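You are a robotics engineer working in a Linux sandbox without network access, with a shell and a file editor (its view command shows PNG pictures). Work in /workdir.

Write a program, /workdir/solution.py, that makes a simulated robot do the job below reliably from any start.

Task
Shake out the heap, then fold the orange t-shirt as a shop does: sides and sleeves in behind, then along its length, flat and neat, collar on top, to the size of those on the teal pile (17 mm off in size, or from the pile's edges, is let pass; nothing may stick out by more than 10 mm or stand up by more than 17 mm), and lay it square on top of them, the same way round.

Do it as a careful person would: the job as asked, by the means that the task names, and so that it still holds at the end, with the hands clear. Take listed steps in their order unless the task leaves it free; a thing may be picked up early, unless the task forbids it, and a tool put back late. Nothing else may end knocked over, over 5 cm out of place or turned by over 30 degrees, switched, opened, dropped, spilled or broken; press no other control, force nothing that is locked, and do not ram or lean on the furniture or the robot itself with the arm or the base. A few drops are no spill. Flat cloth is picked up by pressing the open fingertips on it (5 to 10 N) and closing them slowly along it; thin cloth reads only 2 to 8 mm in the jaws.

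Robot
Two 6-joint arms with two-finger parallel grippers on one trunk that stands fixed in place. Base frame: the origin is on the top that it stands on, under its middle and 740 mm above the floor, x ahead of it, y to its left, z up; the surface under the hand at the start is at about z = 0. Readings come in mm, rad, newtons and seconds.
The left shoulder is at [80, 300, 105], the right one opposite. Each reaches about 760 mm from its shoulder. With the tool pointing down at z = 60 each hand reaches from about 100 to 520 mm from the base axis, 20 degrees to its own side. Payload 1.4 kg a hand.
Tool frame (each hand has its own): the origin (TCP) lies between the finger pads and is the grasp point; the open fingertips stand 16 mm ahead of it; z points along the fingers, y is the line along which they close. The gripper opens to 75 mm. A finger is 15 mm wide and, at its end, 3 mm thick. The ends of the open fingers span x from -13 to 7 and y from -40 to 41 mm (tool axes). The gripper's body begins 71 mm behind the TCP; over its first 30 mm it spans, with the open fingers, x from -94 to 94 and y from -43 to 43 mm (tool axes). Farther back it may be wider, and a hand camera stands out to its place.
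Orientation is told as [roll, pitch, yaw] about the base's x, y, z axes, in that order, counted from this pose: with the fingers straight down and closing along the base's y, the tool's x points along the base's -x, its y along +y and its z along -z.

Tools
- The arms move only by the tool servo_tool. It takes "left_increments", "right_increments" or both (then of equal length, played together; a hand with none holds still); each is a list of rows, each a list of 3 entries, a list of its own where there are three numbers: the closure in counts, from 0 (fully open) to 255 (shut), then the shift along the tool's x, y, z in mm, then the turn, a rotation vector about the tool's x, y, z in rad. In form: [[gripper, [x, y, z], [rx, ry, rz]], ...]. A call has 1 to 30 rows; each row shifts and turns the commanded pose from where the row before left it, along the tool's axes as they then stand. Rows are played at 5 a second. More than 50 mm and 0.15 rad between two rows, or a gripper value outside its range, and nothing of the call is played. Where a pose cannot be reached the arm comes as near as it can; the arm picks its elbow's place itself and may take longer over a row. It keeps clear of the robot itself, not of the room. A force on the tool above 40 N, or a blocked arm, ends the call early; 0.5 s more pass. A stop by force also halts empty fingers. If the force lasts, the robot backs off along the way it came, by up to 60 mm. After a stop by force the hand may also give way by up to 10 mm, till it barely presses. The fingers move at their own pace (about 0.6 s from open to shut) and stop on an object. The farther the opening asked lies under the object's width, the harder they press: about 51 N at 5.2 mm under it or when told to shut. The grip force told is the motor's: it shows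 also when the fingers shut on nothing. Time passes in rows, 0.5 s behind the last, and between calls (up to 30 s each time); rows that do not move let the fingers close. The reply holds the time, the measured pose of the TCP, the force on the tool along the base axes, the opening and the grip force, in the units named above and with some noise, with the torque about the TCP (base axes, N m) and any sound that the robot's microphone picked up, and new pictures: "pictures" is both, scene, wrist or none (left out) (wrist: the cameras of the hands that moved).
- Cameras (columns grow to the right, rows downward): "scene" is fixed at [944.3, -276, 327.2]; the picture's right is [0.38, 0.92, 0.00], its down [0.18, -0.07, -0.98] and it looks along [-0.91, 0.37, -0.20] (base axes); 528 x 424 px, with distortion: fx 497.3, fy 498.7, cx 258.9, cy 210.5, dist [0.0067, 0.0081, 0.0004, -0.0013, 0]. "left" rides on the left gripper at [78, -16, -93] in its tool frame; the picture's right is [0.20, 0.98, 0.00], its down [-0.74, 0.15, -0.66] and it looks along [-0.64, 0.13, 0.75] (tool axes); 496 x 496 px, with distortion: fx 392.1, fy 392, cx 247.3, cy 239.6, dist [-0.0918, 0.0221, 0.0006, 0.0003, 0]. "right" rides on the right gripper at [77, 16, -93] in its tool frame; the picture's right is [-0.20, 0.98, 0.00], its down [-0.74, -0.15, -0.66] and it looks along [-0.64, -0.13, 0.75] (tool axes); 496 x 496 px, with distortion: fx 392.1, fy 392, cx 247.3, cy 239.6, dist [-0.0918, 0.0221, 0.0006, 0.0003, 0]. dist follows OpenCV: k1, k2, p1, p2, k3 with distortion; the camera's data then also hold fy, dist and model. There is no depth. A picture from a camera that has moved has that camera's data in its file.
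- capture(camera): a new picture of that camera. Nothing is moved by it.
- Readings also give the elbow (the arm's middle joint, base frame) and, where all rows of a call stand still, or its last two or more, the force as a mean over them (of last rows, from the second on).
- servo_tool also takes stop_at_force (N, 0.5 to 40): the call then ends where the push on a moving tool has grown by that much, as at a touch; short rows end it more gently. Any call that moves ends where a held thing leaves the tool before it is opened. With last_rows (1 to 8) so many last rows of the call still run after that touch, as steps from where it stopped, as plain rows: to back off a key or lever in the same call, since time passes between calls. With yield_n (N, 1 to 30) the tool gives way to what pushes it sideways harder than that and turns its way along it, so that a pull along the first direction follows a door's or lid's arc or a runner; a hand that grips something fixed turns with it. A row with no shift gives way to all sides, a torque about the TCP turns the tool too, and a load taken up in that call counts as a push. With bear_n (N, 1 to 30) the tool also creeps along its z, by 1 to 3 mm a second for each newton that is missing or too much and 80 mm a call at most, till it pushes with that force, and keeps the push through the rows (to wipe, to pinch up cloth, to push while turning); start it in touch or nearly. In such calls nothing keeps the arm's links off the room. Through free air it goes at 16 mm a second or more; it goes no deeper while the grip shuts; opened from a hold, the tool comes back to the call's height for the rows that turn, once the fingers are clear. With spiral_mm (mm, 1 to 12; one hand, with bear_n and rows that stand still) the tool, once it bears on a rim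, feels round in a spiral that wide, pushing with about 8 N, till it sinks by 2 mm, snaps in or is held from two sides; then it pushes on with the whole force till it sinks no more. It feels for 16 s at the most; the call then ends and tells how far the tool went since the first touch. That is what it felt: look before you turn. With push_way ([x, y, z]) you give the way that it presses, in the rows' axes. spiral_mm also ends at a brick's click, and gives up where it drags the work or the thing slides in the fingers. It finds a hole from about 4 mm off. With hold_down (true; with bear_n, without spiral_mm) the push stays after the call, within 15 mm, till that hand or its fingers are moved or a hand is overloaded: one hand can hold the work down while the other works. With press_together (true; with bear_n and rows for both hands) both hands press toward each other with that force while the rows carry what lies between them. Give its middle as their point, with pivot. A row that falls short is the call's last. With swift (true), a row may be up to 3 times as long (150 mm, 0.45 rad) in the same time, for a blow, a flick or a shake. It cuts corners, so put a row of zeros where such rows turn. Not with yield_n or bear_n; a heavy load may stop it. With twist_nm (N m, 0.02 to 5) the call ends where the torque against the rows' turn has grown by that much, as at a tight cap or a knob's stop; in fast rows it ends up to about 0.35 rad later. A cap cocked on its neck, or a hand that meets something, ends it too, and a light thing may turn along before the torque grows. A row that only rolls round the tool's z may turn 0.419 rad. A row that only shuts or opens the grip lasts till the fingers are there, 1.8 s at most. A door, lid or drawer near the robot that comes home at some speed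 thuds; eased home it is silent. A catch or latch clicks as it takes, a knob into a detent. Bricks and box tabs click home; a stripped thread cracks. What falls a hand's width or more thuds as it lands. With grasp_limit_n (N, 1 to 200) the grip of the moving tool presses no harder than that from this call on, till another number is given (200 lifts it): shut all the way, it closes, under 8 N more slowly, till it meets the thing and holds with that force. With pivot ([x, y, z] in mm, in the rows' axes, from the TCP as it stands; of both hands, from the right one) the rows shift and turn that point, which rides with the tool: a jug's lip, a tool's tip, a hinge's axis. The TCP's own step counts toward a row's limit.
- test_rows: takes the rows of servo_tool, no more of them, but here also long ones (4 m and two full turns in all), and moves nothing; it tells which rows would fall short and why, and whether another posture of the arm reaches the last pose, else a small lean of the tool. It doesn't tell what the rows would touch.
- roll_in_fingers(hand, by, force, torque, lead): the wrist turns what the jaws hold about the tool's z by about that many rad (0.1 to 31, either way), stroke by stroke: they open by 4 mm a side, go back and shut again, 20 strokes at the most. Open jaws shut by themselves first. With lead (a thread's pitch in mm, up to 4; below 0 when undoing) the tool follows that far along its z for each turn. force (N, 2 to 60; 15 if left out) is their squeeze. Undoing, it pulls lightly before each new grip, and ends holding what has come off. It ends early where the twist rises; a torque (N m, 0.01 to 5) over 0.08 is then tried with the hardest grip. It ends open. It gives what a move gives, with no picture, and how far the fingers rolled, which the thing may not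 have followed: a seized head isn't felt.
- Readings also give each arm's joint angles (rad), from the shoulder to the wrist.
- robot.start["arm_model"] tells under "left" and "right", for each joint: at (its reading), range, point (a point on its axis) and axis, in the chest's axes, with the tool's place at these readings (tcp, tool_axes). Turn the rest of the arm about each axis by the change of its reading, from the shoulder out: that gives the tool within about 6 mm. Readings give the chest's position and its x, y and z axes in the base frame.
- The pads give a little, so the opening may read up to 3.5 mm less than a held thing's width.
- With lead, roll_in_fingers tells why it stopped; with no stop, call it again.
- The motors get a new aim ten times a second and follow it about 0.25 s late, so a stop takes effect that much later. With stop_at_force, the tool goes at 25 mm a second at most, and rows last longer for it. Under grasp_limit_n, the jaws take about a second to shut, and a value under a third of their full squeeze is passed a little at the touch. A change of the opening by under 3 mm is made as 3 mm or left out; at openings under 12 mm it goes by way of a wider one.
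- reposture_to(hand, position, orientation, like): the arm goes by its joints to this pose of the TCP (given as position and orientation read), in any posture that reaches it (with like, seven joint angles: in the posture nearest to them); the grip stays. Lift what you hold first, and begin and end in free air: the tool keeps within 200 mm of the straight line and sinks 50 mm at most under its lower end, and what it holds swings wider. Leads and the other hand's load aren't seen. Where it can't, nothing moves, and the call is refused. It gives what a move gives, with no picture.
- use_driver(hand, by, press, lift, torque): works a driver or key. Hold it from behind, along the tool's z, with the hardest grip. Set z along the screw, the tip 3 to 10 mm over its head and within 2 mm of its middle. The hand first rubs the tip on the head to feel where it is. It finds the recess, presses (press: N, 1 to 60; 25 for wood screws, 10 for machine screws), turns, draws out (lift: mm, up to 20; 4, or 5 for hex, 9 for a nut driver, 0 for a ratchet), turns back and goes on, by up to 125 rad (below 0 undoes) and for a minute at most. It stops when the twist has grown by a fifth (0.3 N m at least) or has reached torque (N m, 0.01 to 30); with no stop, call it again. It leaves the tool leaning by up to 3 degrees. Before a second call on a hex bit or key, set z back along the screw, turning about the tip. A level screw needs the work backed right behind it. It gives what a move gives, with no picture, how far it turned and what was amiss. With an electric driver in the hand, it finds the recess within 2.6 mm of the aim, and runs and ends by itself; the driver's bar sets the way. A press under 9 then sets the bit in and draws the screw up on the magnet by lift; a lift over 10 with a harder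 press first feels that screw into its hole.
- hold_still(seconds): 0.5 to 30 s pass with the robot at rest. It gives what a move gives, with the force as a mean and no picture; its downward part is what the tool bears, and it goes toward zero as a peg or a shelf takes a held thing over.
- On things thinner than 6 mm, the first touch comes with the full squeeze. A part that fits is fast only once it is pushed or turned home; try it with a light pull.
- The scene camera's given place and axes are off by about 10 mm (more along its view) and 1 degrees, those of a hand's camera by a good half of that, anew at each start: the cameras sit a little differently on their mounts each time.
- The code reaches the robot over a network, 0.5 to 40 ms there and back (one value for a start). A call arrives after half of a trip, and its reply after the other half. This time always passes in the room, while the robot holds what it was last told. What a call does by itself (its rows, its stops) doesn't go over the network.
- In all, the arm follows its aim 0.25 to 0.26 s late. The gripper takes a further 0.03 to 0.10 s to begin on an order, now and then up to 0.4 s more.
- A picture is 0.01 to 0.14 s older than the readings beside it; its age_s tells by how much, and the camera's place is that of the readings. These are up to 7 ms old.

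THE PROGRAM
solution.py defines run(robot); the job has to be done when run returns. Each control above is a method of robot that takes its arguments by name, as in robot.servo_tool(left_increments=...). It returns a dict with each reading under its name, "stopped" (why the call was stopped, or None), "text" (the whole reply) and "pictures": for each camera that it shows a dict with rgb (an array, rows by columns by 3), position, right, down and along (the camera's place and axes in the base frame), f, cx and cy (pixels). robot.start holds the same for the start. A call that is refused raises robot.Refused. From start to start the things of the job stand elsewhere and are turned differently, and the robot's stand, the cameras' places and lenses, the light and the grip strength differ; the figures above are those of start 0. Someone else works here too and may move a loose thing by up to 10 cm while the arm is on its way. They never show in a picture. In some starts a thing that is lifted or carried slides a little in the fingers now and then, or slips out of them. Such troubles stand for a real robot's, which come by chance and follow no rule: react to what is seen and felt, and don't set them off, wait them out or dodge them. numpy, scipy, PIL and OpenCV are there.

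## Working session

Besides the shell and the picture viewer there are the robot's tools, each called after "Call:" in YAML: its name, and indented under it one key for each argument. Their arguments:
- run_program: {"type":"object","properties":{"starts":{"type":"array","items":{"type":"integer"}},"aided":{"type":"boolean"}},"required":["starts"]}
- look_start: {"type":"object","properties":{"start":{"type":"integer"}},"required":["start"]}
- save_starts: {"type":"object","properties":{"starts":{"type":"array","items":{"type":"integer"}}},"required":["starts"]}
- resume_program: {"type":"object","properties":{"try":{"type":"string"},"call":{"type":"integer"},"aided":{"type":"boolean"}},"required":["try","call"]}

Start 0 reads:
clock: 0.0
left_position: [395.9, 296.1, 115.2]
left_orientation: [-0.005, 0.021, 0.002]
left_wrist_force: [-0.7, 0.0, 0.0]
left_torque: [-0.02, 0.01, -0.01]
left_gripper_width: 75.0
left_grasp_force: 0.0
left_joint angles: [0.007, 0.442, 0.0, 1.326, 1.395, 1.566, 0.009]
left_elbow: [192.9, 299.1, 343.9]
right_position: [396.7, -296.6, 121.0]
right_orientation: [0.003, 0.032, -0.005]
right_wrist_force: [0.0, 0.3, -0.8]
right_torque: [0.04, 0.0, -0.03]
right_gripper_width: 75.0
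right_grasp_force: 0.1
right_joint angles: [0.007, 0.456, 0.0, 1.285, 1.431, 1.567, 0.012]
right_elbow: [196.0, -299.0, 341.9]
chest position: [-0.0, -0.1, 104.9]
chest axes: [[1.0, 0.0, 0.0], [0.0, 1.0, 0.0], [0.0, 0.0, 1.0]]
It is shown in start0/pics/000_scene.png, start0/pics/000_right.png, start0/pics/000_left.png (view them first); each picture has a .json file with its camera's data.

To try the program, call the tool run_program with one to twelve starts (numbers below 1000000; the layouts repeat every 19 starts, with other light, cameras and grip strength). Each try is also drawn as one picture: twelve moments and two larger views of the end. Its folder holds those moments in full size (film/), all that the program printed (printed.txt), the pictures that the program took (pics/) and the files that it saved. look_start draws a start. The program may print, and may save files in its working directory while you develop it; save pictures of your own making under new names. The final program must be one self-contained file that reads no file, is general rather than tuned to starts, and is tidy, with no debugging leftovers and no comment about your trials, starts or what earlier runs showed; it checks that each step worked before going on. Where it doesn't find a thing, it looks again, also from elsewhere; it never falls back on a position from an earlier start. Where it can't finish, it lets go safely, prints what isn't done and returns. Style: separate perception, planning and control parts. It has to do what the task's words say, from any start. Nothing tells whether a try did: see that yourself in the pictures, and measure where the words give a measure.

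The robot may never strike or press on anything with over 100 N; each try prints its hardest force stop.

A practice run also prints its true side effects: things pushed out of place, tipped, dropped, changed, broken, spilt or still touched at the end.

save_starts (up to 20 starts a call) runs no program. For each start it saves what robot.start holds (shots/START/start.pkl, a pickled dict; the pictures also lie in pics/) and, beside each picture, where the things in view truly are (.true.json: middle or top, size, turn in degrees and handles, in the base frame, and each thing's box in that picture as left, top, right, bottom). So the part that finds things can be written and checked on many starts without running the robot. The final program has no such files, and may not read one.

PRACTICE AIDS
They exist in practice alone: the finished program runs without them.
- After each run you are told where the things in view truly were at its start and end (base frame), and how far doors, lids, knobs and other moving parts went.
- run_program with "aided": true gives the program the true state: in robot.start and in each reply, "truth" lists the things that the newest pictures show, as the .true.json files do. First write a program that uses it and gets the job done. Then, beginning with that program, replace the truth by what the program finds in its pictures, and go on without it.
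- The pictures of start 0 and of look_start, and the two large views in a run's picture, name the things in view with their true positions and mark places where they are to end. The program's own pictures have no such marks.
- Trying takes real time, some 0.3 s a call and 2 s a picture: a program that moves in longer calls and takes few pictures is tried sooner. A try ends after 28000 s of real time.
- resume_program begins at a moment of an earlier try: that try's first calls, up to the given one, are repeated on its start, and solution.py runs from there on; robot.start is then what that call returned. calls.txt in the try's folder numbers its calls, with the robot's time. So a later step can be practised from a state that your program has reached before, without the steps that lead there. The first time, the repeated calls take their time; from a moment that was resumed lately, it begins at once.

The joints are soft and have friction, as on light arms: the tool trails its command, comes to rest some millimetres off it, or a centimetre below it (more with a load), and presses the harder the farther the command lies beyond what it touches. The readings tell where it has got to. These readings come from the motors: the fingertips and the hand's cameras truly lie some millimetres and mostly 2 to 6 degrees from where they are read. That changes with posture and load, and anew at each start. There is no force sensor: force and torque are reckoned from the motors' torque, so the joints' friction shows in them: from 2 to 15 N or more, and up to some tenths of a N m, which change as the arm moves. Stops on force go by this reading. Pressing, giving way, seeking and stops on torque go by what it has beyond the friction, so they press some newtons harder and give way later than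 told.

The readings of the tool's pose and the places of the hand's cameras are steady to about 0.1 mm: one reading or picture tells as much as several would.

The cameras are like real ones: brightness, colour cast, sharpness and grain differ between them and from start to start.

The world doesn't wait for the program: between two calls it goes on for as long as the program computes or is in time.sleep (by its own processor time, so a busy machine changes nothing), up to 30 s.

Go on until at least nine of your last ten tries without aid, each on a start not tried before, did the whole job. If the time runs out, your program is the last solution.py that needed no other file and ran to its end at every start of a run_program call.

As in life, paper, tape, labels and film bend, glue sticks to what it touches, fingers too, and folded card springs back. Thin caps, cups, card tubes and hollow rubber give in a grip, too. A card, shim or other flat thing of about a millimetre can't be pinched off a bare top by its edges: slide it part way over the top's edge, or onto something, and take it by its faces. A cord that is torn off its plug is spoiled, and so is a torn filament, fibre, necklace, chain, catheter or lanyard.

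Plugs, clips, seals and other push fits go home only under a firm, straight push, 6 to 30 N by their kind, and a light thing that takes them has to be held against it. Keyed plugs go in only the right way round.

```bash
cd /workdir; ls -laR . | head -50; cat start0/pics/*.json; nproc; free -g; python3 -V; pip list 2>/dev/null
```

```text
.:
total 16
drwxr-xr-x  4 agent agent 4096 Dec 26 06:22 .
drwxr-xr-x 22 root  root  4096 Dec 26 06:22 ..
drwxr-xr-x  2 agent agent 4096 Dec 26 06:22 pics
drwxr-xr-x  3 agent agent 4096 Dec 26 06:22 start0

./pics:
total 8
drwxr-xr-x 2 agent agent 4096 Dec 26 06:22 .
drwxr-xr-x 4 agent agent 4096 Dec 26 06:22 ..

./start0:
total 12
drwxr-xr-x 3 agent agent 4096 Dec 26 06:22 .
drwxr-xr-x 4 agent agent 4096 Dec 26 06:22 ..
drwxr-xr-x 2 agent agent 4096 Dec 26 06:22 pics

./start0/pics:
total 884
drwxr-xr-x 2 agent agent   4096 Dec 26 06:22 .
drwxr-xr-x 3 agent agent   4096 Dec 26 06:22 ..
-rw-r--r-- 1 agent agent    273 Jan  1  1970 000_left.json
-rw-r--r-- 1 agent agent 324870 Jan  1  1970 000_left.png
-rw-r--r-- 1 agent agent    275 Jan  1  1970 000_right.json
-rw-r--r-- 1 agent agent 268248 Jan  1  1970 000_right.png
-rw-r--r-- 1 agent agent    272 Jan  1  1970 000_scene.json
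-rw-r--r-- 1 agent agent 284993 Jan  1  1970 000_scene.png
{"position": [319.5, 281.3, 210.5], "right": [-0.2047, 0.9788, -0.001], "down": [0.7519, 0.1579, 0.6401], "along": [0.6266, 0.1302, -0.7683], "f": 392.1, "cx": 247.3, "cy": 239.6, "fy": 392.0, "dist": [-0.0918, 0.0221, 0.0006, 0.0003, 0], "model": "radial", "age_s": 0.034}{"position": [323.2, -280.8, 216.1], "right": [0.2066, 0.9785, -0.003], "down": [0.7581, -0.1581, 0.6327], "along": [0.6186, -0.1331, -0.7744], "f": 392.1, "cx": 247.3, "cy": 239.6, "fy": 392.0, "dist": [-0.0918, 0.0221, 0.0006, 0.0003, 0], "model": "radial", "age_s": 0.025}{"position": [944.3, -276.0, 327.2], "right": [0.3808, 0.9246, 0.0], "down": [0.1812, -0.0746, -0.9806], "along": [-0.9067, 0.3734, -0.196], "f": 497.3, "cx": 258.9, "cy": 210.5, "fy": 498.7, "dist": [0.0067, 0.0081, 0.0004, -0.0013, 0], "model": "radial", "age_s": 0.043}2
               total        used        free      shared  buff/cache   available
Mem:               3           0           3           0           0           3
Swap:              0           0           0
Python 3.13.15
```

View /workdir/start0/pics/000_scene.png

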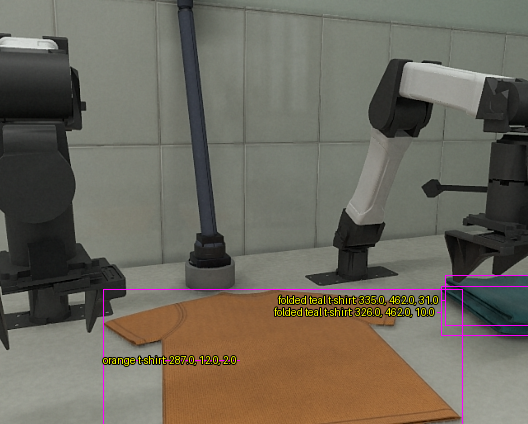

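View /workdir/start0/pics/000_left.png

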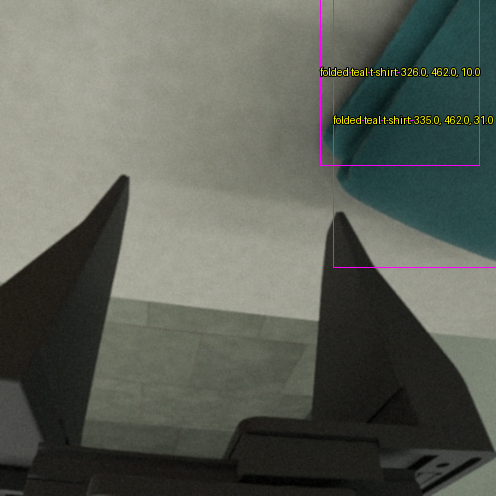

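View /workdir/start0/pics/000_right.png

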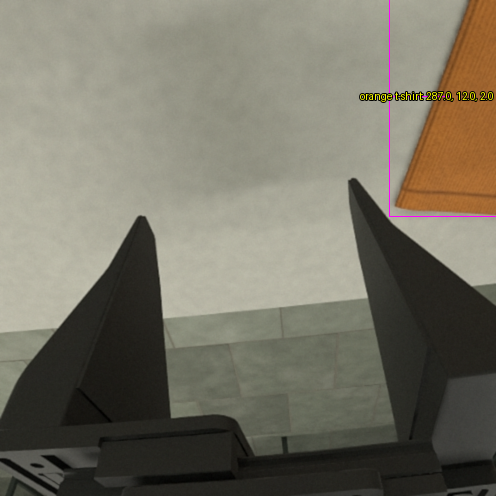

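Call:
save_starts:
  starts: [0,1,2,3,4,5,6,7,8,9,10,11,12,13,14,15,16,17,18]

```text
shots/0: start.pkl, pics/000_scene.true.json, pics/000_right.true.json, pics/000_left.true.json
shots/1: start.pkl, pics/000_scene.true.json, pics/000_right.true.json, pics/000_left.true.json
shots/2: start.pkl, pics/000_scene.true.json, pics/000_right.true.json, pics/000_left.true.json
shots/3: start.pkl, pics/000_scene.true.json, pics/000_right.true.json, pics/000_left.true.json
shots/4: start.pkl, pics/000_scene.true.json, pics/000_right.true.json, pics/000_left.true.json
shots/5: start.pkl, pics/000_scene.true.json, pics/000_right.true.json, pics/000_left.true.json
shots/6: start.pkl, pics/000_scene.true.json, pics/000_right.true.json, pics/000_left.true.json
shots/7: start.pkl, pics/000_scene.true.json, pics/000_right.true.json, pics/000_left.true.json
shots/8: start.pkl, pics/000_scene.true.json, pics/000_right.true.json, pics/000_left.true.json
shots/9: start.pkl, pics/000_scene.true.json, pics/000_right.true.json, pics/000_left.true.json
shots/10: start.pkl, pics/000_scene.true.json, pics/000_right.true.json, pics/000_left.true.json
shots/11: start.pkl, pics/000_scene.true.json, pics/000_right.true.json, pics/000_left.true.json
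shots/12: start.pkl, pics/000_scene.true.json, pics/000_right.true.json, pics/000_left.true.json
shots/13: start.pkl, pics/000_scene.true.json, pics/000_right.true.json, pics/000_left.true.json
shots/14: start.pkl, pics/000_scene.true.json, pics/000_right.true.json, pics/000_left.true.json
shots/15: start.pkl, pics/000_scene.true.json, pics/000_right.true.json, pics/000_left.true.json
shots/16: start.pkl, pics/000_scene.true.json, pics/000_right.true.json, pics/000_left.true.json
shots/17: start.pkl, pics/000_scene.true.json, pics/000_right.true.json, pics/000_left.true.json
shots/18: start.pkl, pics/000_scene.true.json, pics/000_right.true.json, pics/000_left.true.json
```

Call:
look_start:
  start: 1

```text
clock: 0.0
left_position: [397.9, 296.0, 126.2]
left_orientation: [-0.005, 0.012, 0.0]
left_wrist_force: [-0.6, -1.0, 0.1]
left_torque: [0.01, 0.01, 0.02]
left_gripper_width: 75.1
left_grasp_force: 0.1
left_joint angles: [0.007, 0.445, 0.0, 1.278, 1.433, 1.566, 0.009]
left_elbow: [194.0, 299.0, 342.9]
right_position: [398.6, -296.2, 127.2]
right_orientation: [0.002, 0.019, -0.002]
right_wrist_force: [0.8, -0.5, 0.3]
right_torque: [0.0, -0.01, 0.02]
right_gripper_width: 75.1
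right_grasp_force: 0.1
right_joint angles: [0.009, 0.456, 0.0, 1.26, 1.447, 1.569, 0.01]
right_elbow: [196.0, -299.2, 342.0]
chest position: [-0.1, 0.0, 104.9]
chest axes: [[1.0, 0.0, 0.0], [0.0, 1.0, 0.0], [0.0, 0.0, 1.0]]
pictures: runs/002_start1/pics/000_scene.png, runs/002_start1/pics/000_right.png, runs/002_start1/pics/000_left.png
```

```bash
cd /workdir; ls -R shots/0; cat shots/0/pics/*.true.json; echo; cat shots/1/pics/000_scene.true.json; python3 -c "
import pickle
s=pickle.load(open('shots/0/start.pkl','rb'))
for k,v in s.items():
    if k=='pictures':
        for c,p in v.items(): print(c,{a:(b if a!='rgb' else b.shape) for a,b in p.items()})
    else: print(k,repr(v))
"
python3 -c "
from PIL import Image
W=Image.new('RGB',(528*4,424*5))
for i in range(19):
    W.paste(Image.open(f'shots/{i}/pics/000_scene.png'),((i%4)*528,(i//4)*424))
W.save('all_scene.png')
"; python3 -c "import cv2,scipy,numpy,PIL;print(cv2.__version__,scipy.__version__,numpy.__version__,PIL.__version__)"; python3 -c "import matplotlib"; python3 -c "import mujoco"; which gcc g++ cc
```

```text
shots/0:
pics
start.pkl

shots/0/pics:
000_left.json
000_left.png
000_left.true.json
000_right.json
000_right.png
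000_right.true.json
000_scene.json
000_scene.png
000_scene.true.json
{"time_s": 0.0, "things": [{"name": "orange t-shirt", "centre": [287.0, 12.0, 2.0], "corners": [[547.0, 129.0, 2.0], [225.0, 282.0, 3.0], [124.0, -212.0, 3.0], [481.0, -197.0, 2.0]], "top_z": 8.0, "own_corners": [[547.0, 129.0, 2.0], [481.0, -197.0, 2.0], [124.0, -212.0, 3.0], [225.0, 282.0, 3.0]], "lies_open": 1.0, "neck": [88.0, 53.0, 2.0]}, {"name": "folded teal t-shirt", "centre": [335.0, 462.0, 31.0], "size": [189.0, 229.0, 21.0], "yaw": 76.0, "tilt": 0, "foot_top_z": [21.0, 42.0], "box": [333, -25, 513, 267]}, {"name": "folded teal t-shirt", "centre": [326.0, 462.0, 10.0], "size": [189.0, 229.0, 21.0], "yaw": 74.0, "tilt": 0, "foot_top_z": [-2.0, 22.0], "box": [320, -25, 479, 165]}]}{"time_s": 0.0, "things": [{"name": "orange t-shirt", "centre": [287.0, 12.0, 2.0], "corners": [[547.0, 129.0, 2.0], [225.0, 282.0, 3.0], [124.0, -212.0, 3.0], [481.0, -197.0, 2.0]], "top_z": 8.0, "own_corners": [[547.0, 129.0, 2.0], [481.0, -197.0, 2.0], [124.0, -212.0, 3.0], [225.0, 282.0, 3.0]], "lies_open": 1.0, "neck": [88.0, 53.0, 2.0], "box": [389, -23, 513, 216]}, {"name": "folded teal t-shirt", "centre": [335.0, 462.0, 31.0], "size": [189.0, 229.0, 21.0], "yaw": 76.0, "tilt": 0, "foot_top_z": [21.0, 42.0]}, {"name": "folded teal t-shirt", "centre": [326.0, 462.0, 10.0], "size": [189.0, 229.0, 21.0], "yaw": 74.0, "tilt": 0, "foot_top_z": [-2.0, 22.0]}]}{"time_s": 0.0, "things": [{"name": "orange t-shirt", "centre": [287.0, 12.0, 2.0], "corners": [[547.0, 129.0, 2.0], [225.0, 282.0, 3.0], [124.0, -212.0, 3.0], [481.0, -197.0, 2.0]], "top_z": 8.0, "own_corners": [[547.0, 129.0, 2.0], [481.0, -197.0, 2.0], [124.0, -212.0, 3.0], [225.0, 282.0, 3.0]], "lies_open": 1.0, "neck": [88.0, 53.0, 2.0], "box": [103, 289, 462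, 429]}, {"name": "folded teal t-shirt", "centre": [335.0, 462.0, 31.0], "size": [189.0, 229.0, 21.0], "yaw": 76.0, "tilt": 0, "foot_top_z": [21.0, 42.0], "box": [445, 275, 529, 325]}, {"name": "folded teal t-shirt", "centre": [326.0, 462.0, 10.0], "size": [189.0, 229.0, 21.0], "yaw": 74.0, "tilt": 0, "foot_top_z": [-2.0, 22.0], "box": [441, 286, 529, 335]}]}
{"time_s": 0.0, "things": [{"name": "orange t-shirt", "centre": [302.0, -85.0, 2.0], "corners": [[541.0, -241.0, 2.0], [525.0, 92.0, 2.0], [175.0, 161.0, 3.0], [199.0, -343.0, 3.0]], "top_z": 8.0, "own_corners": [[525.0, 92.0, 2.0], [541.0, -241.0, 2.0], [199.0, -343.0, 3.0], [175.0, 161.0, 3.0]], "lies_open": 1.0, "neck": [99.0, -95.0, 2.0], "box": [52, 262, 359, 391]}, {"name": "folded teal t-shirt", "centre": [360.0, 358.0, 31.0], "size": [189.0, 229.0, 21.0], "yaw": 72.0, "tilt": 0, "foot_top_z": [21.0, 42.0], "box": [366, 251, 483, 292]}, {"name": "folded teal t-shirt", "centre": [350.0, 356.0, 10.0], "size": [189.0, 229.0, 21.0], "yaw": 69.0, "tilt": 0, "foot_top_z": [-2.0, 22.0], "box": [362, 259, 476, 301]}]}stopped None
text 'clock: 0.0\nleft_position: [395.9, 296.1, 115.2]\nleft_orientation: [-0.005, 0.021, 0.002]\nleft_wrist_force: [-0.7, 0.0, 0.0]\nleft_torque: [-0.02, 0.01, -0.01]\nleft_gripper_width: 75.0\nleft_grasp_force: 0.0\nleft_joint angles: [0.007, 0.442, 0.0, 1.326, 1.395, 1.566, 0.009]\nleft_elbow: [192.9, 299.1, 343.9]\nright_position: [396.7, -296.6, 121.0]\nright_orientation: [0.003, 0.032, -0.005]\nright_wrist_force: [0.0, 0.3, -0.8]\nright_torque: [0.04, 0.0, -0.03]\nright_gripper_width: 75.0\nright_grasp_force: 0.1\nright_joint angles: [0.007, 0.456, 0.0, 1.285, 1.431, 1.567, 0.012]\nright_elbow: [196.0, -299.0, 341.9]\nchest position: [-0.0, -0.1, 104.9]\nchest axes: [[1.0, 0.0, 0.0], [0.0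, 1.0, 0.0], [0.0, 0.0, 1.0]]'
clock 0.0
left_position [395.9, 296.1, 115.2]
left_orientation [-0.005, 0.021, 0.002]
left_wrist_force [-0.7, 0.0, 0.0]
left_torque [-0.02, 0.01, -0.01]
left_gripper_width 75.0
left_grasp_force 0.0
left_joint angles [0.007, 0.442, 0.0, 1.326, 1.395, 1.566, 0.009]
left_elbow [192.9, 299.1, 343.9]
right_position [396.7, -296.6, 121.0]
right_orientation [0.003, 0.032, -0.005]
right_wrist_force [0.0, 0.3, -0.8]
right_torque [0.04, 0.0, -0.03]
right_gripper_width 75.0
right_grasp_force 0.1
right_joint angles [0.007, 0.456, 0.0, 1.285, 1.431, 1.567, 0.012]
right_elbow [196.0, -299.0, 341.9]
chest position [-0.0, -0.1, 104.9]
chest axes [[1.0, 0.0, 0.0], [0.0, 1.0, 0.0], [0.0, 0.0, 1.0]]
scene {'position': array([ 944.3, -276. ,  327.2]), 'right': array([0.3808, 0.9246, 0.    ]), 'down': array([ 0.1812, -0.0746, -0.9806]), 'along': array([-0.9067,  0.3734, -0.196 ]), 'f': 497.3, 'cx': 258.9, 'cy': 210.5, 'fy': 498.7, 'dist': array([ 0.0067,  0.0081,  0.0004, -0.0013,  0.    ]), 'model': 'radial', 'age_s': 0.043, 'rgb': (424, 528, 3)}
right {'position': array([ 323.2, -280.8,  216.1]), 'right': array([ 0.2066,  0.9785, -0.003 ]), 'down': array([ 0.7581, -0.1581,  0.6327]), 'along': array([ 0.6186, -0.1331, -0.7744]), 'f': 392.1, 'cx': 247.3, 'cy': 239.6, 'fy': 392.0, 'dist': array([-0.0918,  0.0221,  0.0006,  0.0003,  0.    ]), 'model': 'radial', 'age_s': 0.025, 'rgb': (496, 496, 3)}
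left {'position': array([319.5, 281.3, 210.5]), 'right': array([-0.2047,  0.9788, -0.001 ]), 'down': array([0.7519, 0.1579, 0.6401]), 'along': array([ 0.6266,  0.1302, -0.7683]), 'f': 392.1, 'cx': 247.3, 'cy': 239.6, 'fy': 392.0, 'dist': array([-0.0918,  0.0221,  0.0006,  0.0003,  0.    ]), 'model': 'radial', 'age_s': 0.034, 'rgb': (496, 496, 3)}
arm_model {'left': {'at': [0.00716, 0.44174, 0.0, 1.3261, 1.39399, 1.56486, 0.00838], 'range': [[-2.58309, 3.01942], [-1.53589, 2.05949], [0.0, 0.0], [0.03491, 3.05433], [-1.53589, 1.53589], [0.03491, 3.10669], [-2.05949, 2.05949]], 'point': [[60.0, 300.0, -40.9], [80.0, 299.8, 0.0], [80.0, 299.8, 0.0], [192.9, 299.0, 238.7], [444.9, 297.2, 249.6], [482.9, 297.0, 174.8], [442.6, 297.0, 140.3]], 'axis': [[0.0, 0.0, -1.0], [0.0072, 1.0, 0.0], [0.0, 0.0, 0.0], [0.0072, 1.0, 0.0], [0.0072, 1.0, 0.0], [0.9998, -0.0072, -0.0203], [0.0203, 0.0057, 0.9998]], 'slides': [False, False, False, False, False, False, False], 'tcp': [396.0, 296.2, 10.2], 'tool_axes': [[-0.9998, -0.0012, 0.0203], [-0.0013, 1.0, -0.0057], [-0.0203, -0.0057, -0.9998]]}, 'right': {'at': [0.00733, 0.45623, 0.0, 1.28439, 1.43187, 1.56765, 0.01204], 'range': [[-2.58309, 3.01942], [-1.53589, 2.05949], [0.0, 0.0], [0.03491, 3.05433], [-1.53589, 1.53589], [0.03491, 3.10669], [-2.05949, 2.05949]], 'point': [[60.0, -300.0, -40.9], [80.0, -299.8, 0.0], [80.0, -299.8, 0.0], [196.3, -299.0, 237.0], [447.9, -297.1, 254.8], [485.1, -296.9, 179.6], [444.5, -297.0, 145.6]], 'axis': [[0.0, 0.0, 1.0], [-0.0074, 1.0, 0.0], [0.0, 0.0, 0.0], [-0.0074, 1.0, 0.0], [-0.0074, 1.0, 0.0], [-0.9995, -0.0074, 0.0307], [-0.0307, 0.0029, -0.9995]], 'slides': [False, False, False, False, False, False, False], 'tcp': [396.5, -296.5, 16.0], 'tool_axes': [[-0.9995, 0.0046, 0.0307], [0.0047, 1.0, 0.0028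], [-0.0307, 0.0029, -0.9995]]}}
4.12.0 1.16.1 2.3.5 12.3.0Traceback (most recent call last):
  File "<string>", line 1, in <module>
    import matplotlib
ModuleNotFoundError: No module named 'matplotlib'
which: no gcc in (/usr/local/sbin:/usr/local/bin:/usr/sbin:/usr/bin:/sbin:/bin)
which: no g++ in (/usr/local/sbin:/usr/local/bin:/usr/sbin:/usr/bin:/sbin:/bin)
which: no cc in (/usr/local/sbin:/usr/local/bin:/usr/sbin:/usr/bin:/sbin:/bin)
```

View /workdir/all_scene.png

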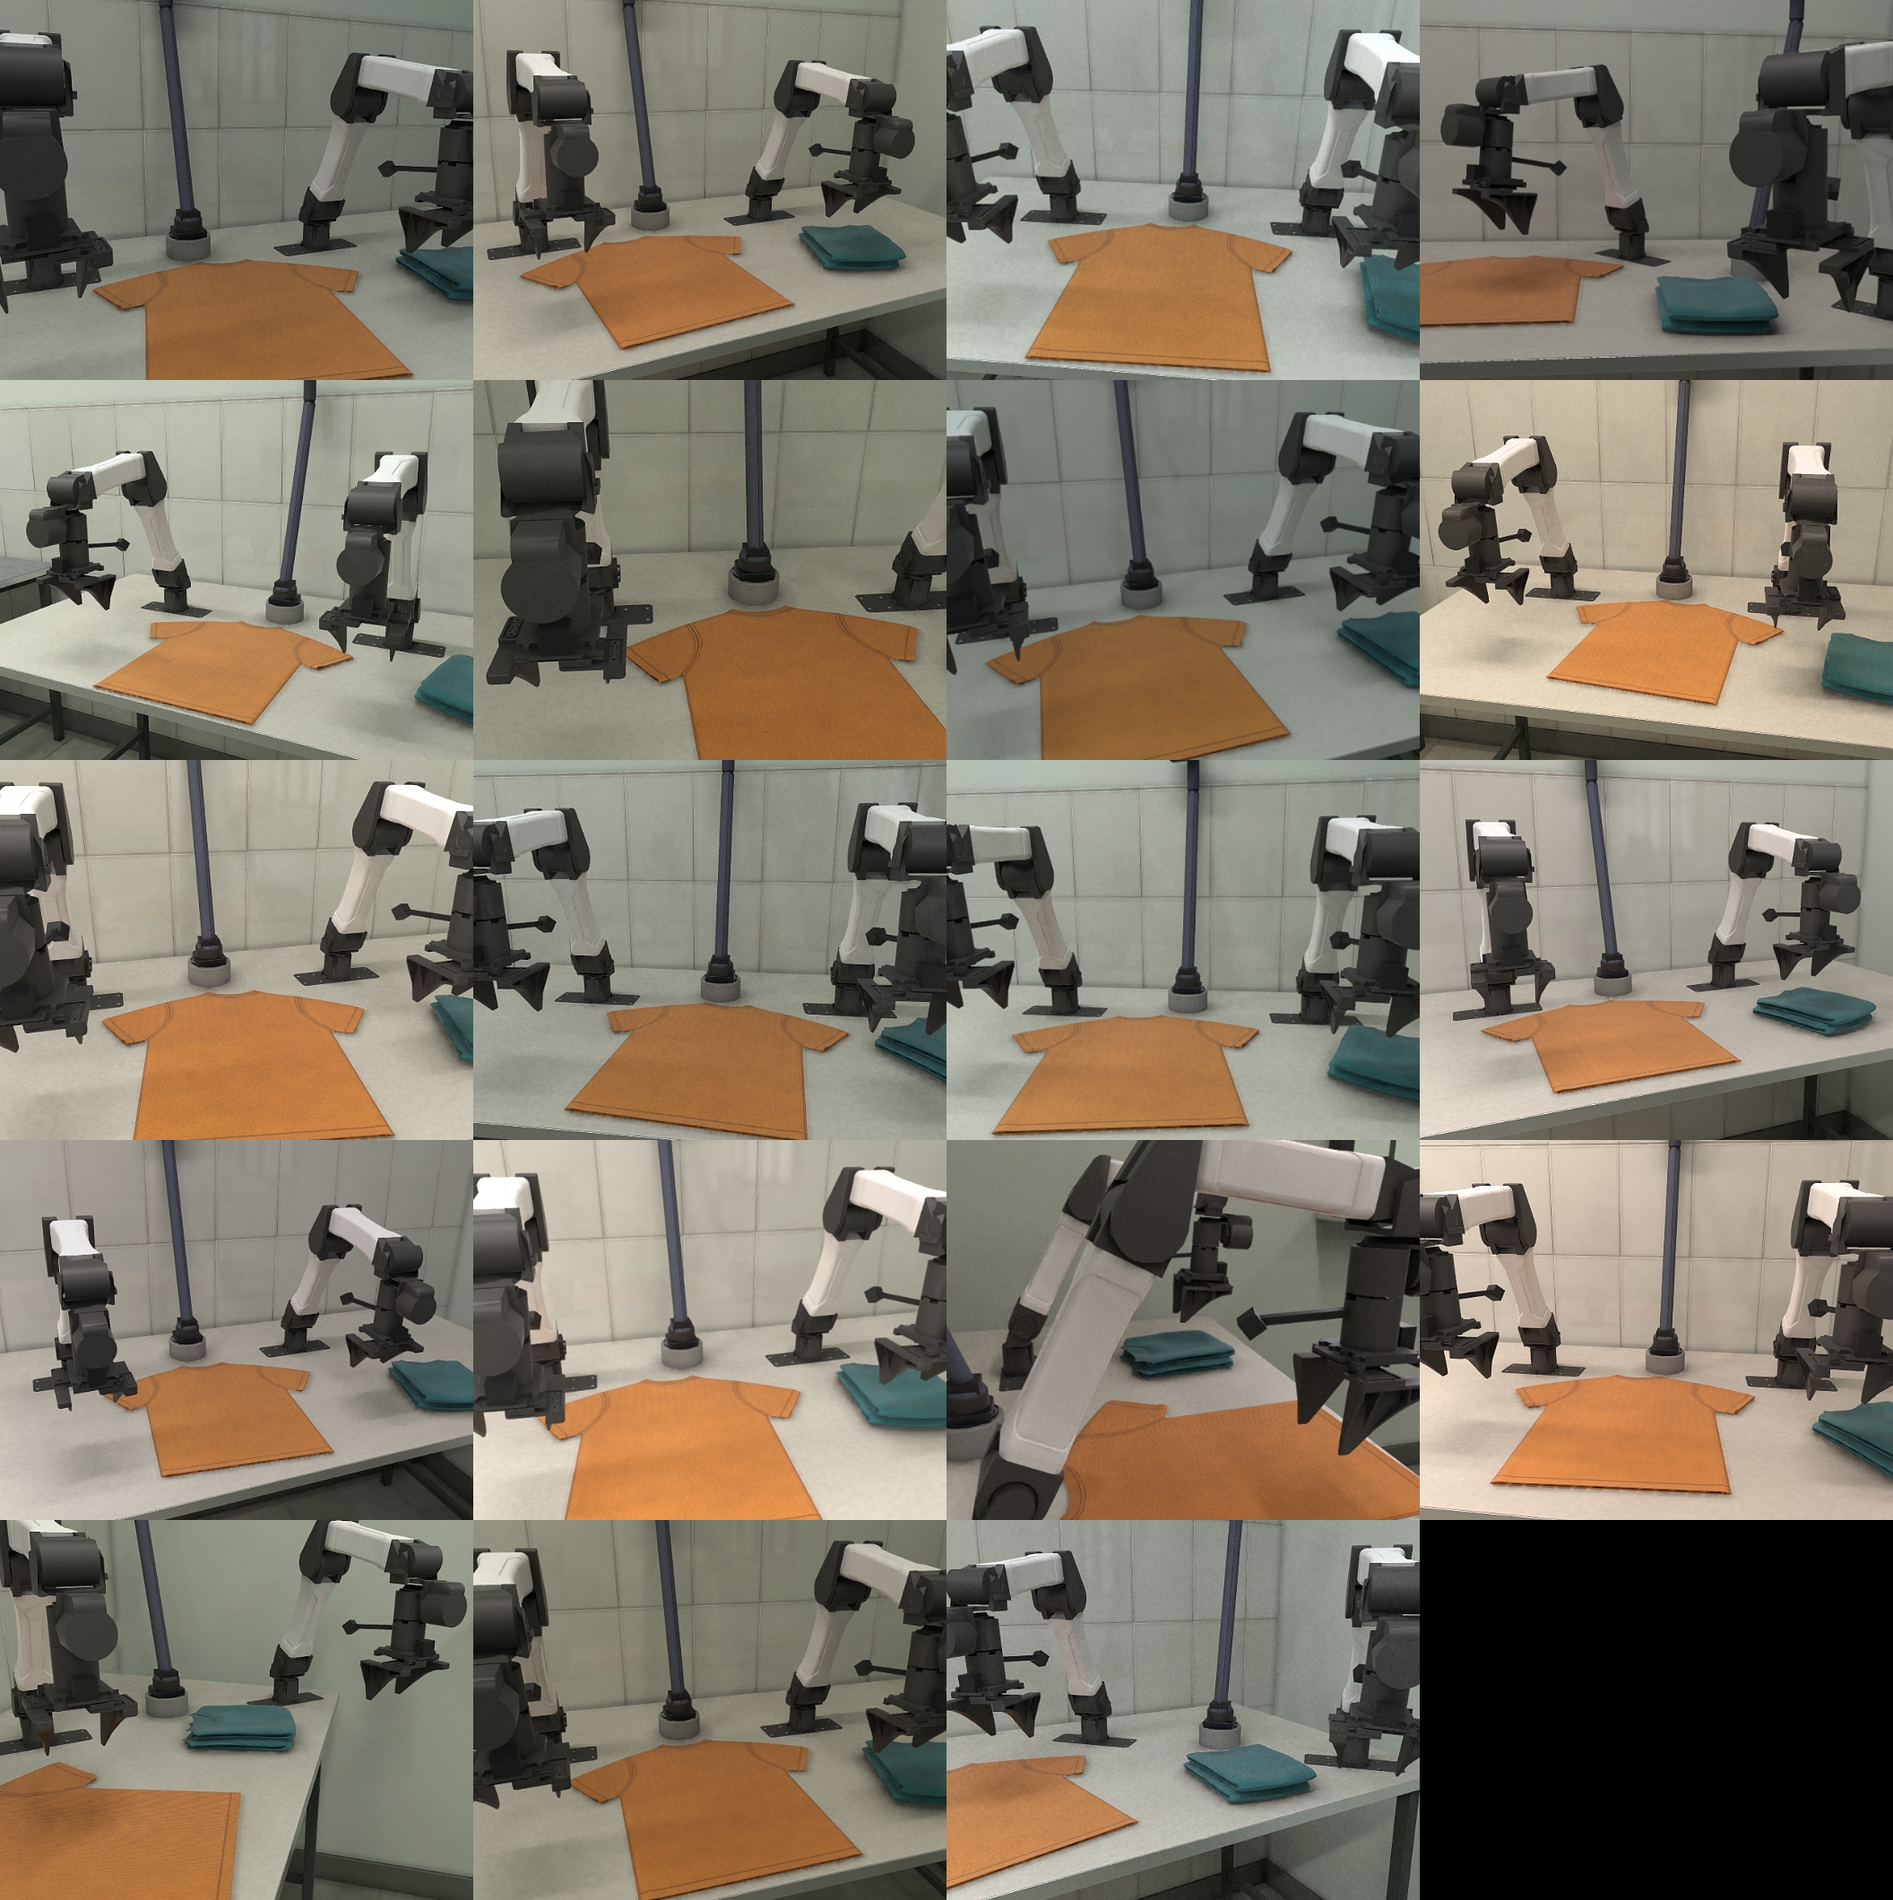

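```bash
cd /workdir; python3 -c "
import json,pickle,numpy as np
for i in range(19):
    t=json.load(open(f'shots/{i}/pics/000_scene.true.json'))['things']
    s=pickle.load(open(f'shots/{i}/start.pkl','rb'))
    o=[x for x in t if 'orange' in x['name']][0]
    c=np.array(o['own_corners'])[:,:2]
    hem=(c[0]+c[1])/2; n=np.array(o['neck'][:2]); d=hem-n
    print(i,'cen',o['centre'],'ang %.0f len %.0f hemw %.0f'%(np.degrees(np.arctan2(d[1],d[0])),np.linalg.norm(d),np.linalg.norm(c[0]-c[1])),c.astype(int).tolist(),o['neck'],o['lies_open'],o['top_z'])
    print('      ',[(x['name'][:12],x['centre'],x['size'],x['yaw']) for x in t if 'orange' not in x['name']])
    print('      ',s['left_position'],s['right_position'],s['left_orientation'],s['right_orientation'],s['pictures']['scene']['position'],s['pictures']['scene']['f'],s['pictures']['scene']['rgb'].shape,s['pictures']['left']['f'],s['pictures']['left']['rgb'].shape)
"
```

```text
0 cen [287.0, 12.0, 2.0] ang -12 len 435 hemw 333 [[547, 129], [481, -197], [124, -212], [225, 282]] [88.0, 53.0, 2.0] 1.0 8.0
       [('folded teal ', [335.0, 462.0, 31.0], [189.0, 229.0, 21.0], 76.0), ('folded teal ', [326.0, 462.0, 10.0], [189.0, 229.0, 21.0], 74.0)]
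       [395.9, 296.1, 115.2] [396.7, -296.6, 121.0] [-0.005, 0.021, 0.002] [0.003, 0.032, -0.005] [ 944.3 -276.   327.2] 497.3 (424, 528, 3) 392.1 (496, 496, 3)
1 cen [302.0, -85.0, 2.0] ang 3 len 434 hemw 333 [[525, 92], [541, -241], [199, -343], [175, 161]] [99.0, -95.0, 2.0] 1.0 8.0
       [('folded teal ', [360.0, 358.0, 31.0], [189.0, 229.0, 21.0], 72.0), ('folded teal ', [350.0, 356.0, 10.0], [189.0, 229.0, 21.0], 69.0)]
       [397.9, 296.0, 126.2] [398.6, -296.2, 127.2] [-0.005, 0.012, 0.0] [0.002, 0.019, -0.002] [1230.3 -443.9  454.2] 573.5 (424, 528, 3) 392.1 (496, 496, 3)
2 cen [288.0, -26.0, 2.0] ang 2 len 434 hemw 333 [[514, 147], [524, -186], [181, -282], [166, 223]] [85.0, -32.0, 2.0] 1.0 8.0
       [('folded teal ', [337.0, 416.0, 31.0], [189.0, 229.0, 21.0], 76.0), ('folded teal ', [328.0, 416.0, 10.0], [189.0, 229.0, 21.0], 73.0)]
       [395.8, 296.1, 115.1] [397.2, -296.6, 120.8] [-0.005, 0.021, 0.002] [0.004, 0.028, 0.0] [955.   65.3 423.7] 455.4 (424, 528, 3) 392.1 (496, 496, 3)
3 cen [399.0, -358.0, 2.0] ang 45 len 435 hemw 333 [[443, -76], [680, -310], [498, -617], [138, -262]] [256.0, -502.0, 2.0] 1.0 10.0
       [('folded teal ', [250.0, 57.0, 31.0], [189.0, 229.0, 21.0], 132.0), ('folded teal ', [243.0, 50.0, 10.0], [189.0, 229.0, 21.0], 130.0)]
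       [397.5, 295.8, 119.0] [399.0, -295.5, 127.5] [-0.005, 0.014, 0.002] [0.009, 0.019, 0.0] [971.2 521.6 305. ] 573.5 (424, 528, 3) 392.1 (496, 496, 3)
4 cen [291.0, -32.0, 2.0] ang 1 len 435 hemw 333 [[520, 138], [525, -195], [180, -286], [172, 218]] [88.0, -35.0, 2.0] 1.0 8.0
       [('folded teal ', [257.0, 483.0, 31.0], [189.0, 229.0, 21.0], 71.0), ('folded teal ', [248.0, 481.0, 10.0], [189.0, 229.0, 21.0], 69.0)]
       [394.0, 295.9, 119.4] [395.9, -295.7, 124.2] [-0.003, 0.028, 0.002] [0.007, 0.033, -0.002] [1217.6  439.1  461.9] 573.5 (424, 528, 3) 392.1 (496, 496, 3)
5 cen [277.0, 8.0, 2.0] ang 2 len 434 hemw 333 [[502, 183], [514, -150], [171, -249], [153, 256]] [74.0, 0.0, 2.0] 1.0 8.0
       [('folded teal ', [352.0, 366.0, 31.0], [189.0, 229.0, 21.0], 92.0), ('folded teal ', [342.0, 361.0, 10.0], [189.0, 229.0, 21.0], 90.0)]
       [396.6, 295.3, 129.8] [397.7, -296.4, 126.6] [-0.009, 0.017, -0.002] [0.005, 0.021, -0.002] [ 900.  -208.9  491.6] 573.5 (424, 528, 3) 392.1 (496, 496, 3)
6 cen [297.0, -73.0, 2.0] ang 0 len 435 hemw 333 [[528, 94], [529, -239], [183, -326], [181, 179]] [94.0, -74.0, 2.0] 1.0 9.0
       [('folded teal ', [396.0, 424.0, 31.0], [189.0, 229.0, 21.0], 89.0), ('folded teal ', [386.0, 422.0, 10.0], [189.0, 229.0, 21.0], 87.0)]
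       [397.7, 295.9, 126.1] [399.6, -296.4, 126.4] [-0.007, 0.012, 0.0] [0.003, 0.021, -0.004] [ 943.6 -202.7  418.2] 484.4 (424, 528, 3) 392.1 (496, 496, 3)
7 cen [275.0, 18.0, 2.0] ang -5 len 434 hemw 333 [[521, 161], [489, -170], [136, -223], [185, 280]] [73.0, 37.0, 2.0] 1.0 8.0
       [('folded teal ', [357.0, 452.0, 31.0], [189.0, 229.0, 21.0], 79.0), ('folded teal ', [347.0, 454.0, 10.0], [189.0, 229.0, 21.0], 76.0)]
       [397.8, 296.0, 118.7] [395.0, -295.9, 123.2] [-0.007, 0.012, 0.0] [0.005, 0.035, 0.002] [1291.9  208.5  502.2] 573.5 (424, 528, 3) 392.1 (496, 496, 3)
8 cen [298.0, -3.0, 2.0] ang -9 len 434 hemw 332 [[553, 124], [500, -204], [144, -234], [225, 264]] [98.0, 29.0, 2.0] 1.0 10.0
       [('folded teal ', [388.0, 449.0, 31.0], [189.0, 229.0, 21.0], 66.0), ('folded teal ', [379.0, 444.0, 10.0], [189.0, 229.0, 21.0], 64.0)]
       [393.6, 295.1, 115.7] [397.4, -296.1, 120.7] [-0.009, 0.032, 0.0] [0.005, 0.026, 0.0] [ 943.6 -188.9  427.2] 486.1 (424, 528, 3) 392.1 (496, 496, 3)
9 cen [277.0, 8.0, 2.0] ang -4 len 434 hemw 333 [[520, 157], [495, -175], [143, -235], [181, 269]] [75.0, 24.0, 2.0] 1.0 8.0
       [('folded teal ', [272.0, 439.0, 31.0], [189.0, 229.0, 21.0], 125.0), ('folded teal ', [268.0, 434.0, 10.0], [189.0, 229.0, 21.0], 123.0)]
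       [393.7, 296.3, 116.0] [397.2, -295.6, 121.2] [-0.005, 0.029, 0.002] [0.007, 0.03, 0.0] [972.   84.8 354.6] 450.0 (424, 528, 3) 392.1 (496, 496, 3)
10 cen [295.0, -71.0, 2.0] ang 9 len 434 hemw 333 [[497, 131], [550, -198], [222, -339], [141, 159]] [95.0, -104.0, 2.0] 1.0 8.0
       [('folded teal ', [302.0, 387.0, 31.0], [189.0, 229.0, 21.0], 63.0), ('folded teal ', [293.0, 383.0, 10.0], [189.0, 229.0, 21.0], 61.0)]
       [396.7, 295.5, 110.4] [399.3, -295.7, 132.8] [-0.007, 0.014, 0.0] [0.007, -0.019, 0.0] [994.3  94.  310.4] 454.6 (424, 528, 3) 392.1 (496, 496, 3)
11 cen [301.0, -87.0, 2.0] ang -0 len 435 hemw 333 [[534, 78], [531, -255], [185, -338], [188, 166]] [98.0, -86.0, 2.0] 1.0 8.0
       [('folded teal ', [375.0, 354.0, 31.0], [189.0, 229.0, 21.0], 110.0), ('folded teal ', [367.0, 345.0, 10.0], [189.0, 229.0, 21.0], 107.0)]
       [396.4, 295.8, 115.4] [396.9, -295.6, 120.9] [-0.007, 0.019, 0.0] [0.007, 0.031, -0.002] [1281.4 -362.9  372.6] 573.5 (424, 528, 3) 392.1 (496, 496, 3)
12 cen [294.0, -8.0, 2.0] ang -6 len 435 hemw 333 [[543, 131], [505, -200], [152, -246], [208, 255]] [92.0, 14.0, 2.0] 1.0 8.0
       [('folded teal ', [400.0, 511.0, 31.0], [189.0, 229.0, 21.0], 73.0), ('folded teal ', [390.0, 510.0, 10.0], [189.0, 229.0, 21.0], 71.0)]
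       [398.2, 296.0, 113.4] [398.4, -296.1, 120.5] [-0.005, 0.01, 0.002] [0.003, 0.024, -0.003] [1230.4 -355.9  568.6] 573.5 (424, 528, 3) 392.1 (496, 496, 3)
13 cen [304.0, -64.0, 2.0] ang -5 len 434 hemw 333 [[549, 81], [520, -251], [167, -306], [212, 197]] [102.0, -46.0, 2.0] 1.0 8.0
       [('folded teal ', [292.0, 377.0, 31.0], [189.0, 229.0, 21.0], 78.0), ('folded teal ', [282.0, 378.0, 10.0], [189.0, 229.0, 21.0], 75.0)]
       [396.4, 296.1, 116.3] [397.4, -294.8, 121.2] [-0.005, 0.019, 0.0] [0.009, 0.025, 0.0] [ 949.5 -159.5  431.6] 478.2 (424, 528, 3) 392.1 (496, 496, 3)
14 cen [334.0, -156.0, 2.0] ang 3 len 435 hemw 333 [[558, 21], [573, -312], [231, -414], [208, 91]] [131.0, -165.0, 2.0] 1.0 8.0
       [('folded teal ', [386.0, 287.0, 31.0], [189.0, 229.0, 21.0], 98.0), ('folded teal ', [375.0, 277.0, 10.0], [189.0, 229.0, 21.0], 95.0)]
       [397.7, 295.7, 108.4] [398.0, -296.0, 120.8] [-0.005, 0.012, 0.002] [0.007, 0.024, -0.002] [ 113.4 -741.6  362.3] 573.5 (424, 528, 3) 392.1 (496, 496, 3)
15 cen [285.0, -42.0, 2.0] ang 4 len 434 hemw 333 [[504, 140], [528, -192], [188, -302], [152, 201]] [83.0, -57.0, 2.0] 1.0 8.0
       [('folded teal ', [339.0, 419.0, 31.0], [189.0, 229.0, 21.0], 122.0), ('folded teal ', [334.0, 414.0, 10.0], [189.0, 229.0, 21.0], 119.0)]
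       [396.3, 295.6, 115.4] [397.1, -295.3, 121.0] [-0.005, 0.019, 0.002] [0.009, 0.03, 0.0] [983.4  89.5 354.6] 458.3 (424, 528, 3) 392.1 (496, 496, 3)
16 cen [463.0, -340.0, 2.0] ang 58 len 434 hemw 333 [[446, -55], [727, -233], [614, -572], [188, -301]] [354.0, -511.0, 2.0] 1.0 8.0
       [('folded teal ', [219.0, 76.0, 31.0], [189.0, 229.0, 21.0], 150.0), ('folded teal ', [221.0, 60.0, 10.0], [189.0, 229.0, 21.0], 147.0)]
       [395.7, 295.6, 116.1] [396.4, -296.3, 121.8] [-0.007, 0.021, 0.0] [0.005, 0.033, -0.002] [1062.8 -421.7  377.1] 573.5 (424, 528, 3) 392.1 (496, 496, 3)
17 cen [282.0, -1.0, 2.0] ang 1 len 435 hemw 332 [[512, 167], [515, -165], [169, -254], [165, 250]] [79.0, -3.0, 2.0] 1.0 8.0
       [('folded teal ', [344.0, 417.0, 31.0], [189.0, 229.0, 21.0], 72.0), ('folded teal ', [335.0, 415.0, 10.0], [189.0, 229.0, 21.0], 69.0)]
       [396.7, 296.2, 118.7] [397.9, -295.9, 120.5] [-0.007, 0.016, 0.002] [0.007, 0.026, 0.0] [ 929.2 -184.3  440.1] 477.5 (424, 528, 3) 392.1 (496, 496, 3)
18 cen [458.0, -324.0, 2.0] ang 55 len 435 hemw 333 [[452, -39], [727, -227], [601, -562], [185, -276]] [343.0, -491.0, 2.0] 1.0 8.0
       [('folded teal ', [215.0, 96.0, 31.0], [189.0, 229.0, 21.0], 131.0), ('folded teal ', [208.0, 89.0, 10.0], [189.0, 229.0, 21.0], 128.0)]
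       [397.2, 296.0, 115.6] [397.0, -296.5, 120.9] [-0.007, 0.012, 0.002] [0.003, 0.032, -0.002] [1133.5  216.5  357.1] 547.2 (424, 528, 3) 392.1 (496, 496, 3)
```

```bash
cd /workdir; python3 -c "
from PIL import Image
W=Image.new('RGB',(1600,1200))
W.paste(Image.open('shots/14/pics/000_scene.png').crop((60,180,360,424)).resize((800,650),Image.LANCZOS),(0,0))
W.paste(Image.open('shots/5/pics/000_scene.png').crop((170,210,500,424)).resize((800,520),Image.LANCZOS),(800,0))
W.paste(Image.open('shots/16/pics/000_scene.png').crop((180,180,380,300)).resize((800,480),Image.LANCZOS),(0,660))
W.paste(Image.open('shots/3/pics/000_scene.png').crop((240,280,440,400)).resize((800,480),Image.LANCZOS),(800,660))
W.save('tmp.png')
"
```

```text
(no output)
```

View /workdir/tmp.png

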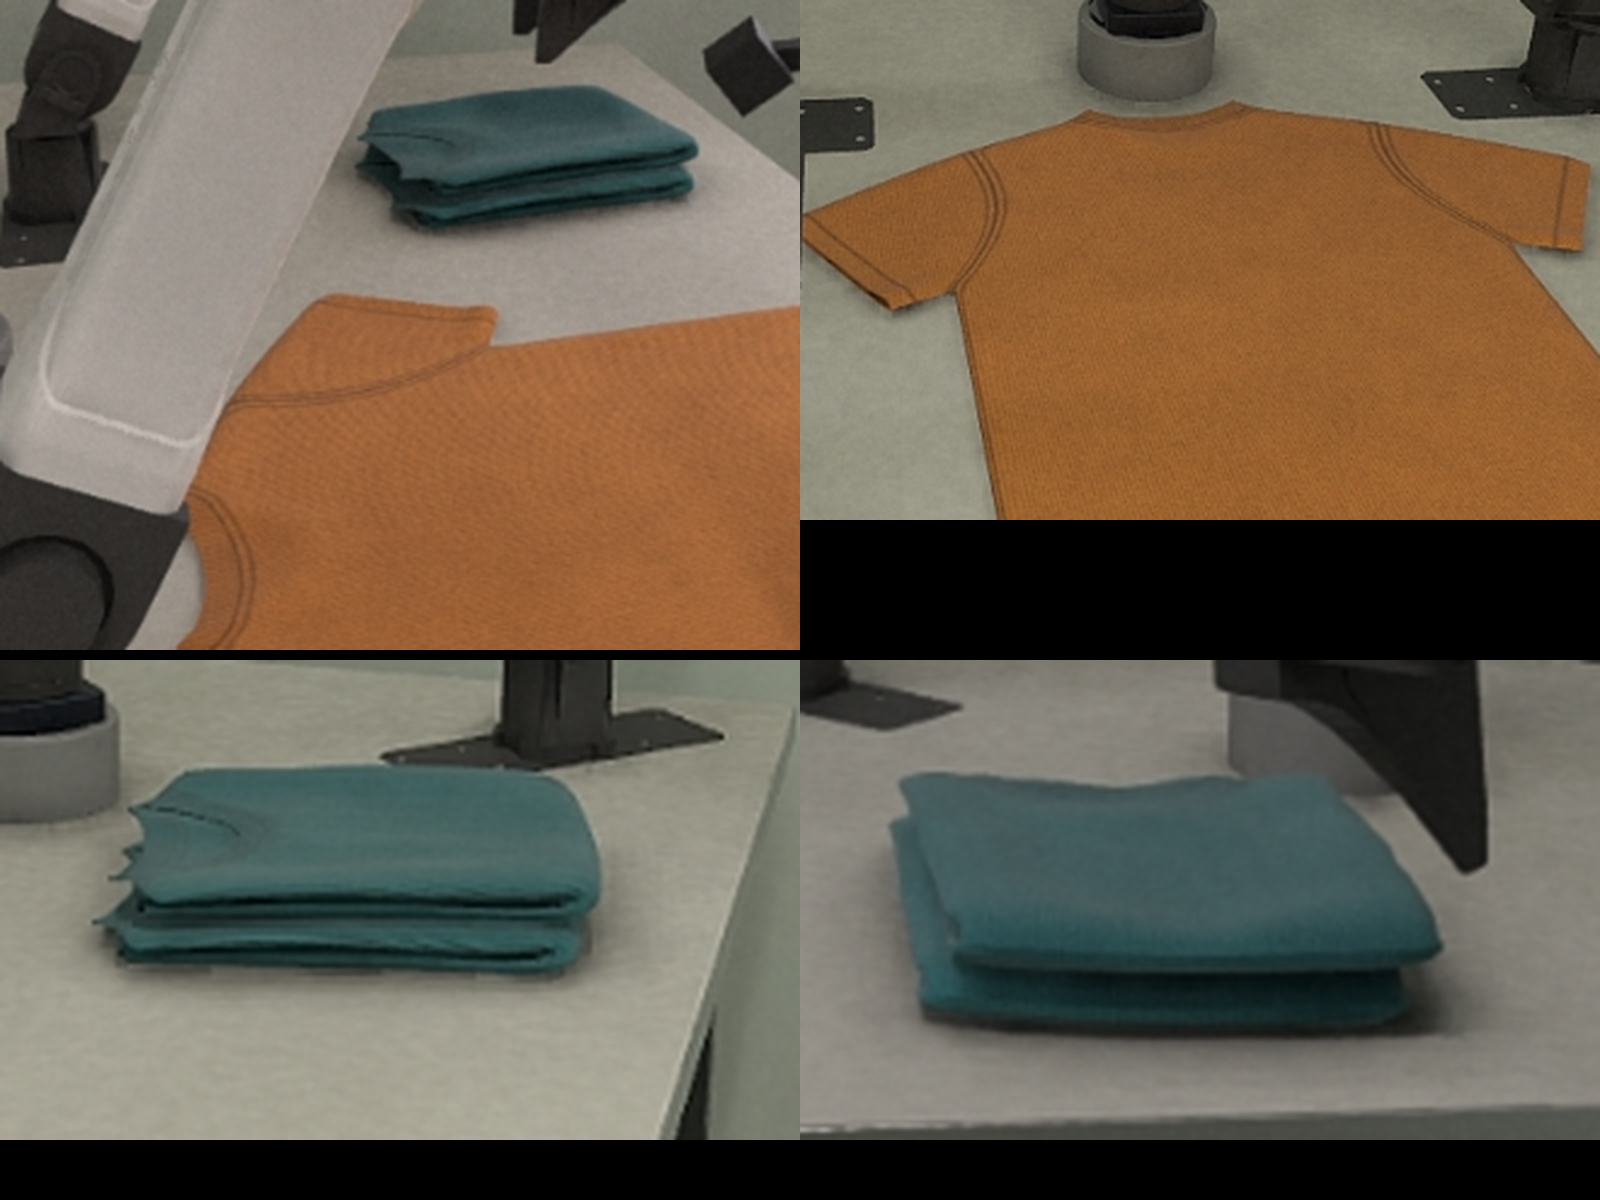

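Call:
save_starts:
  starts: [19,20,22,38,100,1000,54321,999999]

```text
shots/19: start.pkl, pics/000_scene.true.json, pics/000_right.true.json, pics/000_left.true.json
shots/20: start.pkl, pics/000_scene.true.json, pics/000_right.true.json, pics/000_left.true.json
shots/22: start.pkl, pics/000_scene.true.json, pics/000_right.true.json, pics/000_left.true.json
shots/38: start.pkl, pics/000_scene.true.json, pics/000_right.true.json, pics/000_left.true.json
shots/100: start.pkl, pics/000_scene.true.json, pics/000_right.true.json, pics/000_left.true.json
shots/1000: start.pkl, pics/000_scene.true.json, pics/000_right.true.json, pics/000_left.true.json
shots/54321: start.pkl, pics/000_scene.true.json, pics/000_right.true.json, pics/000_left.true.json
shots/999999: start.pkl, pics/000_scene.true.json, pics/000_right.true.json, pics/000_left.true.json
```

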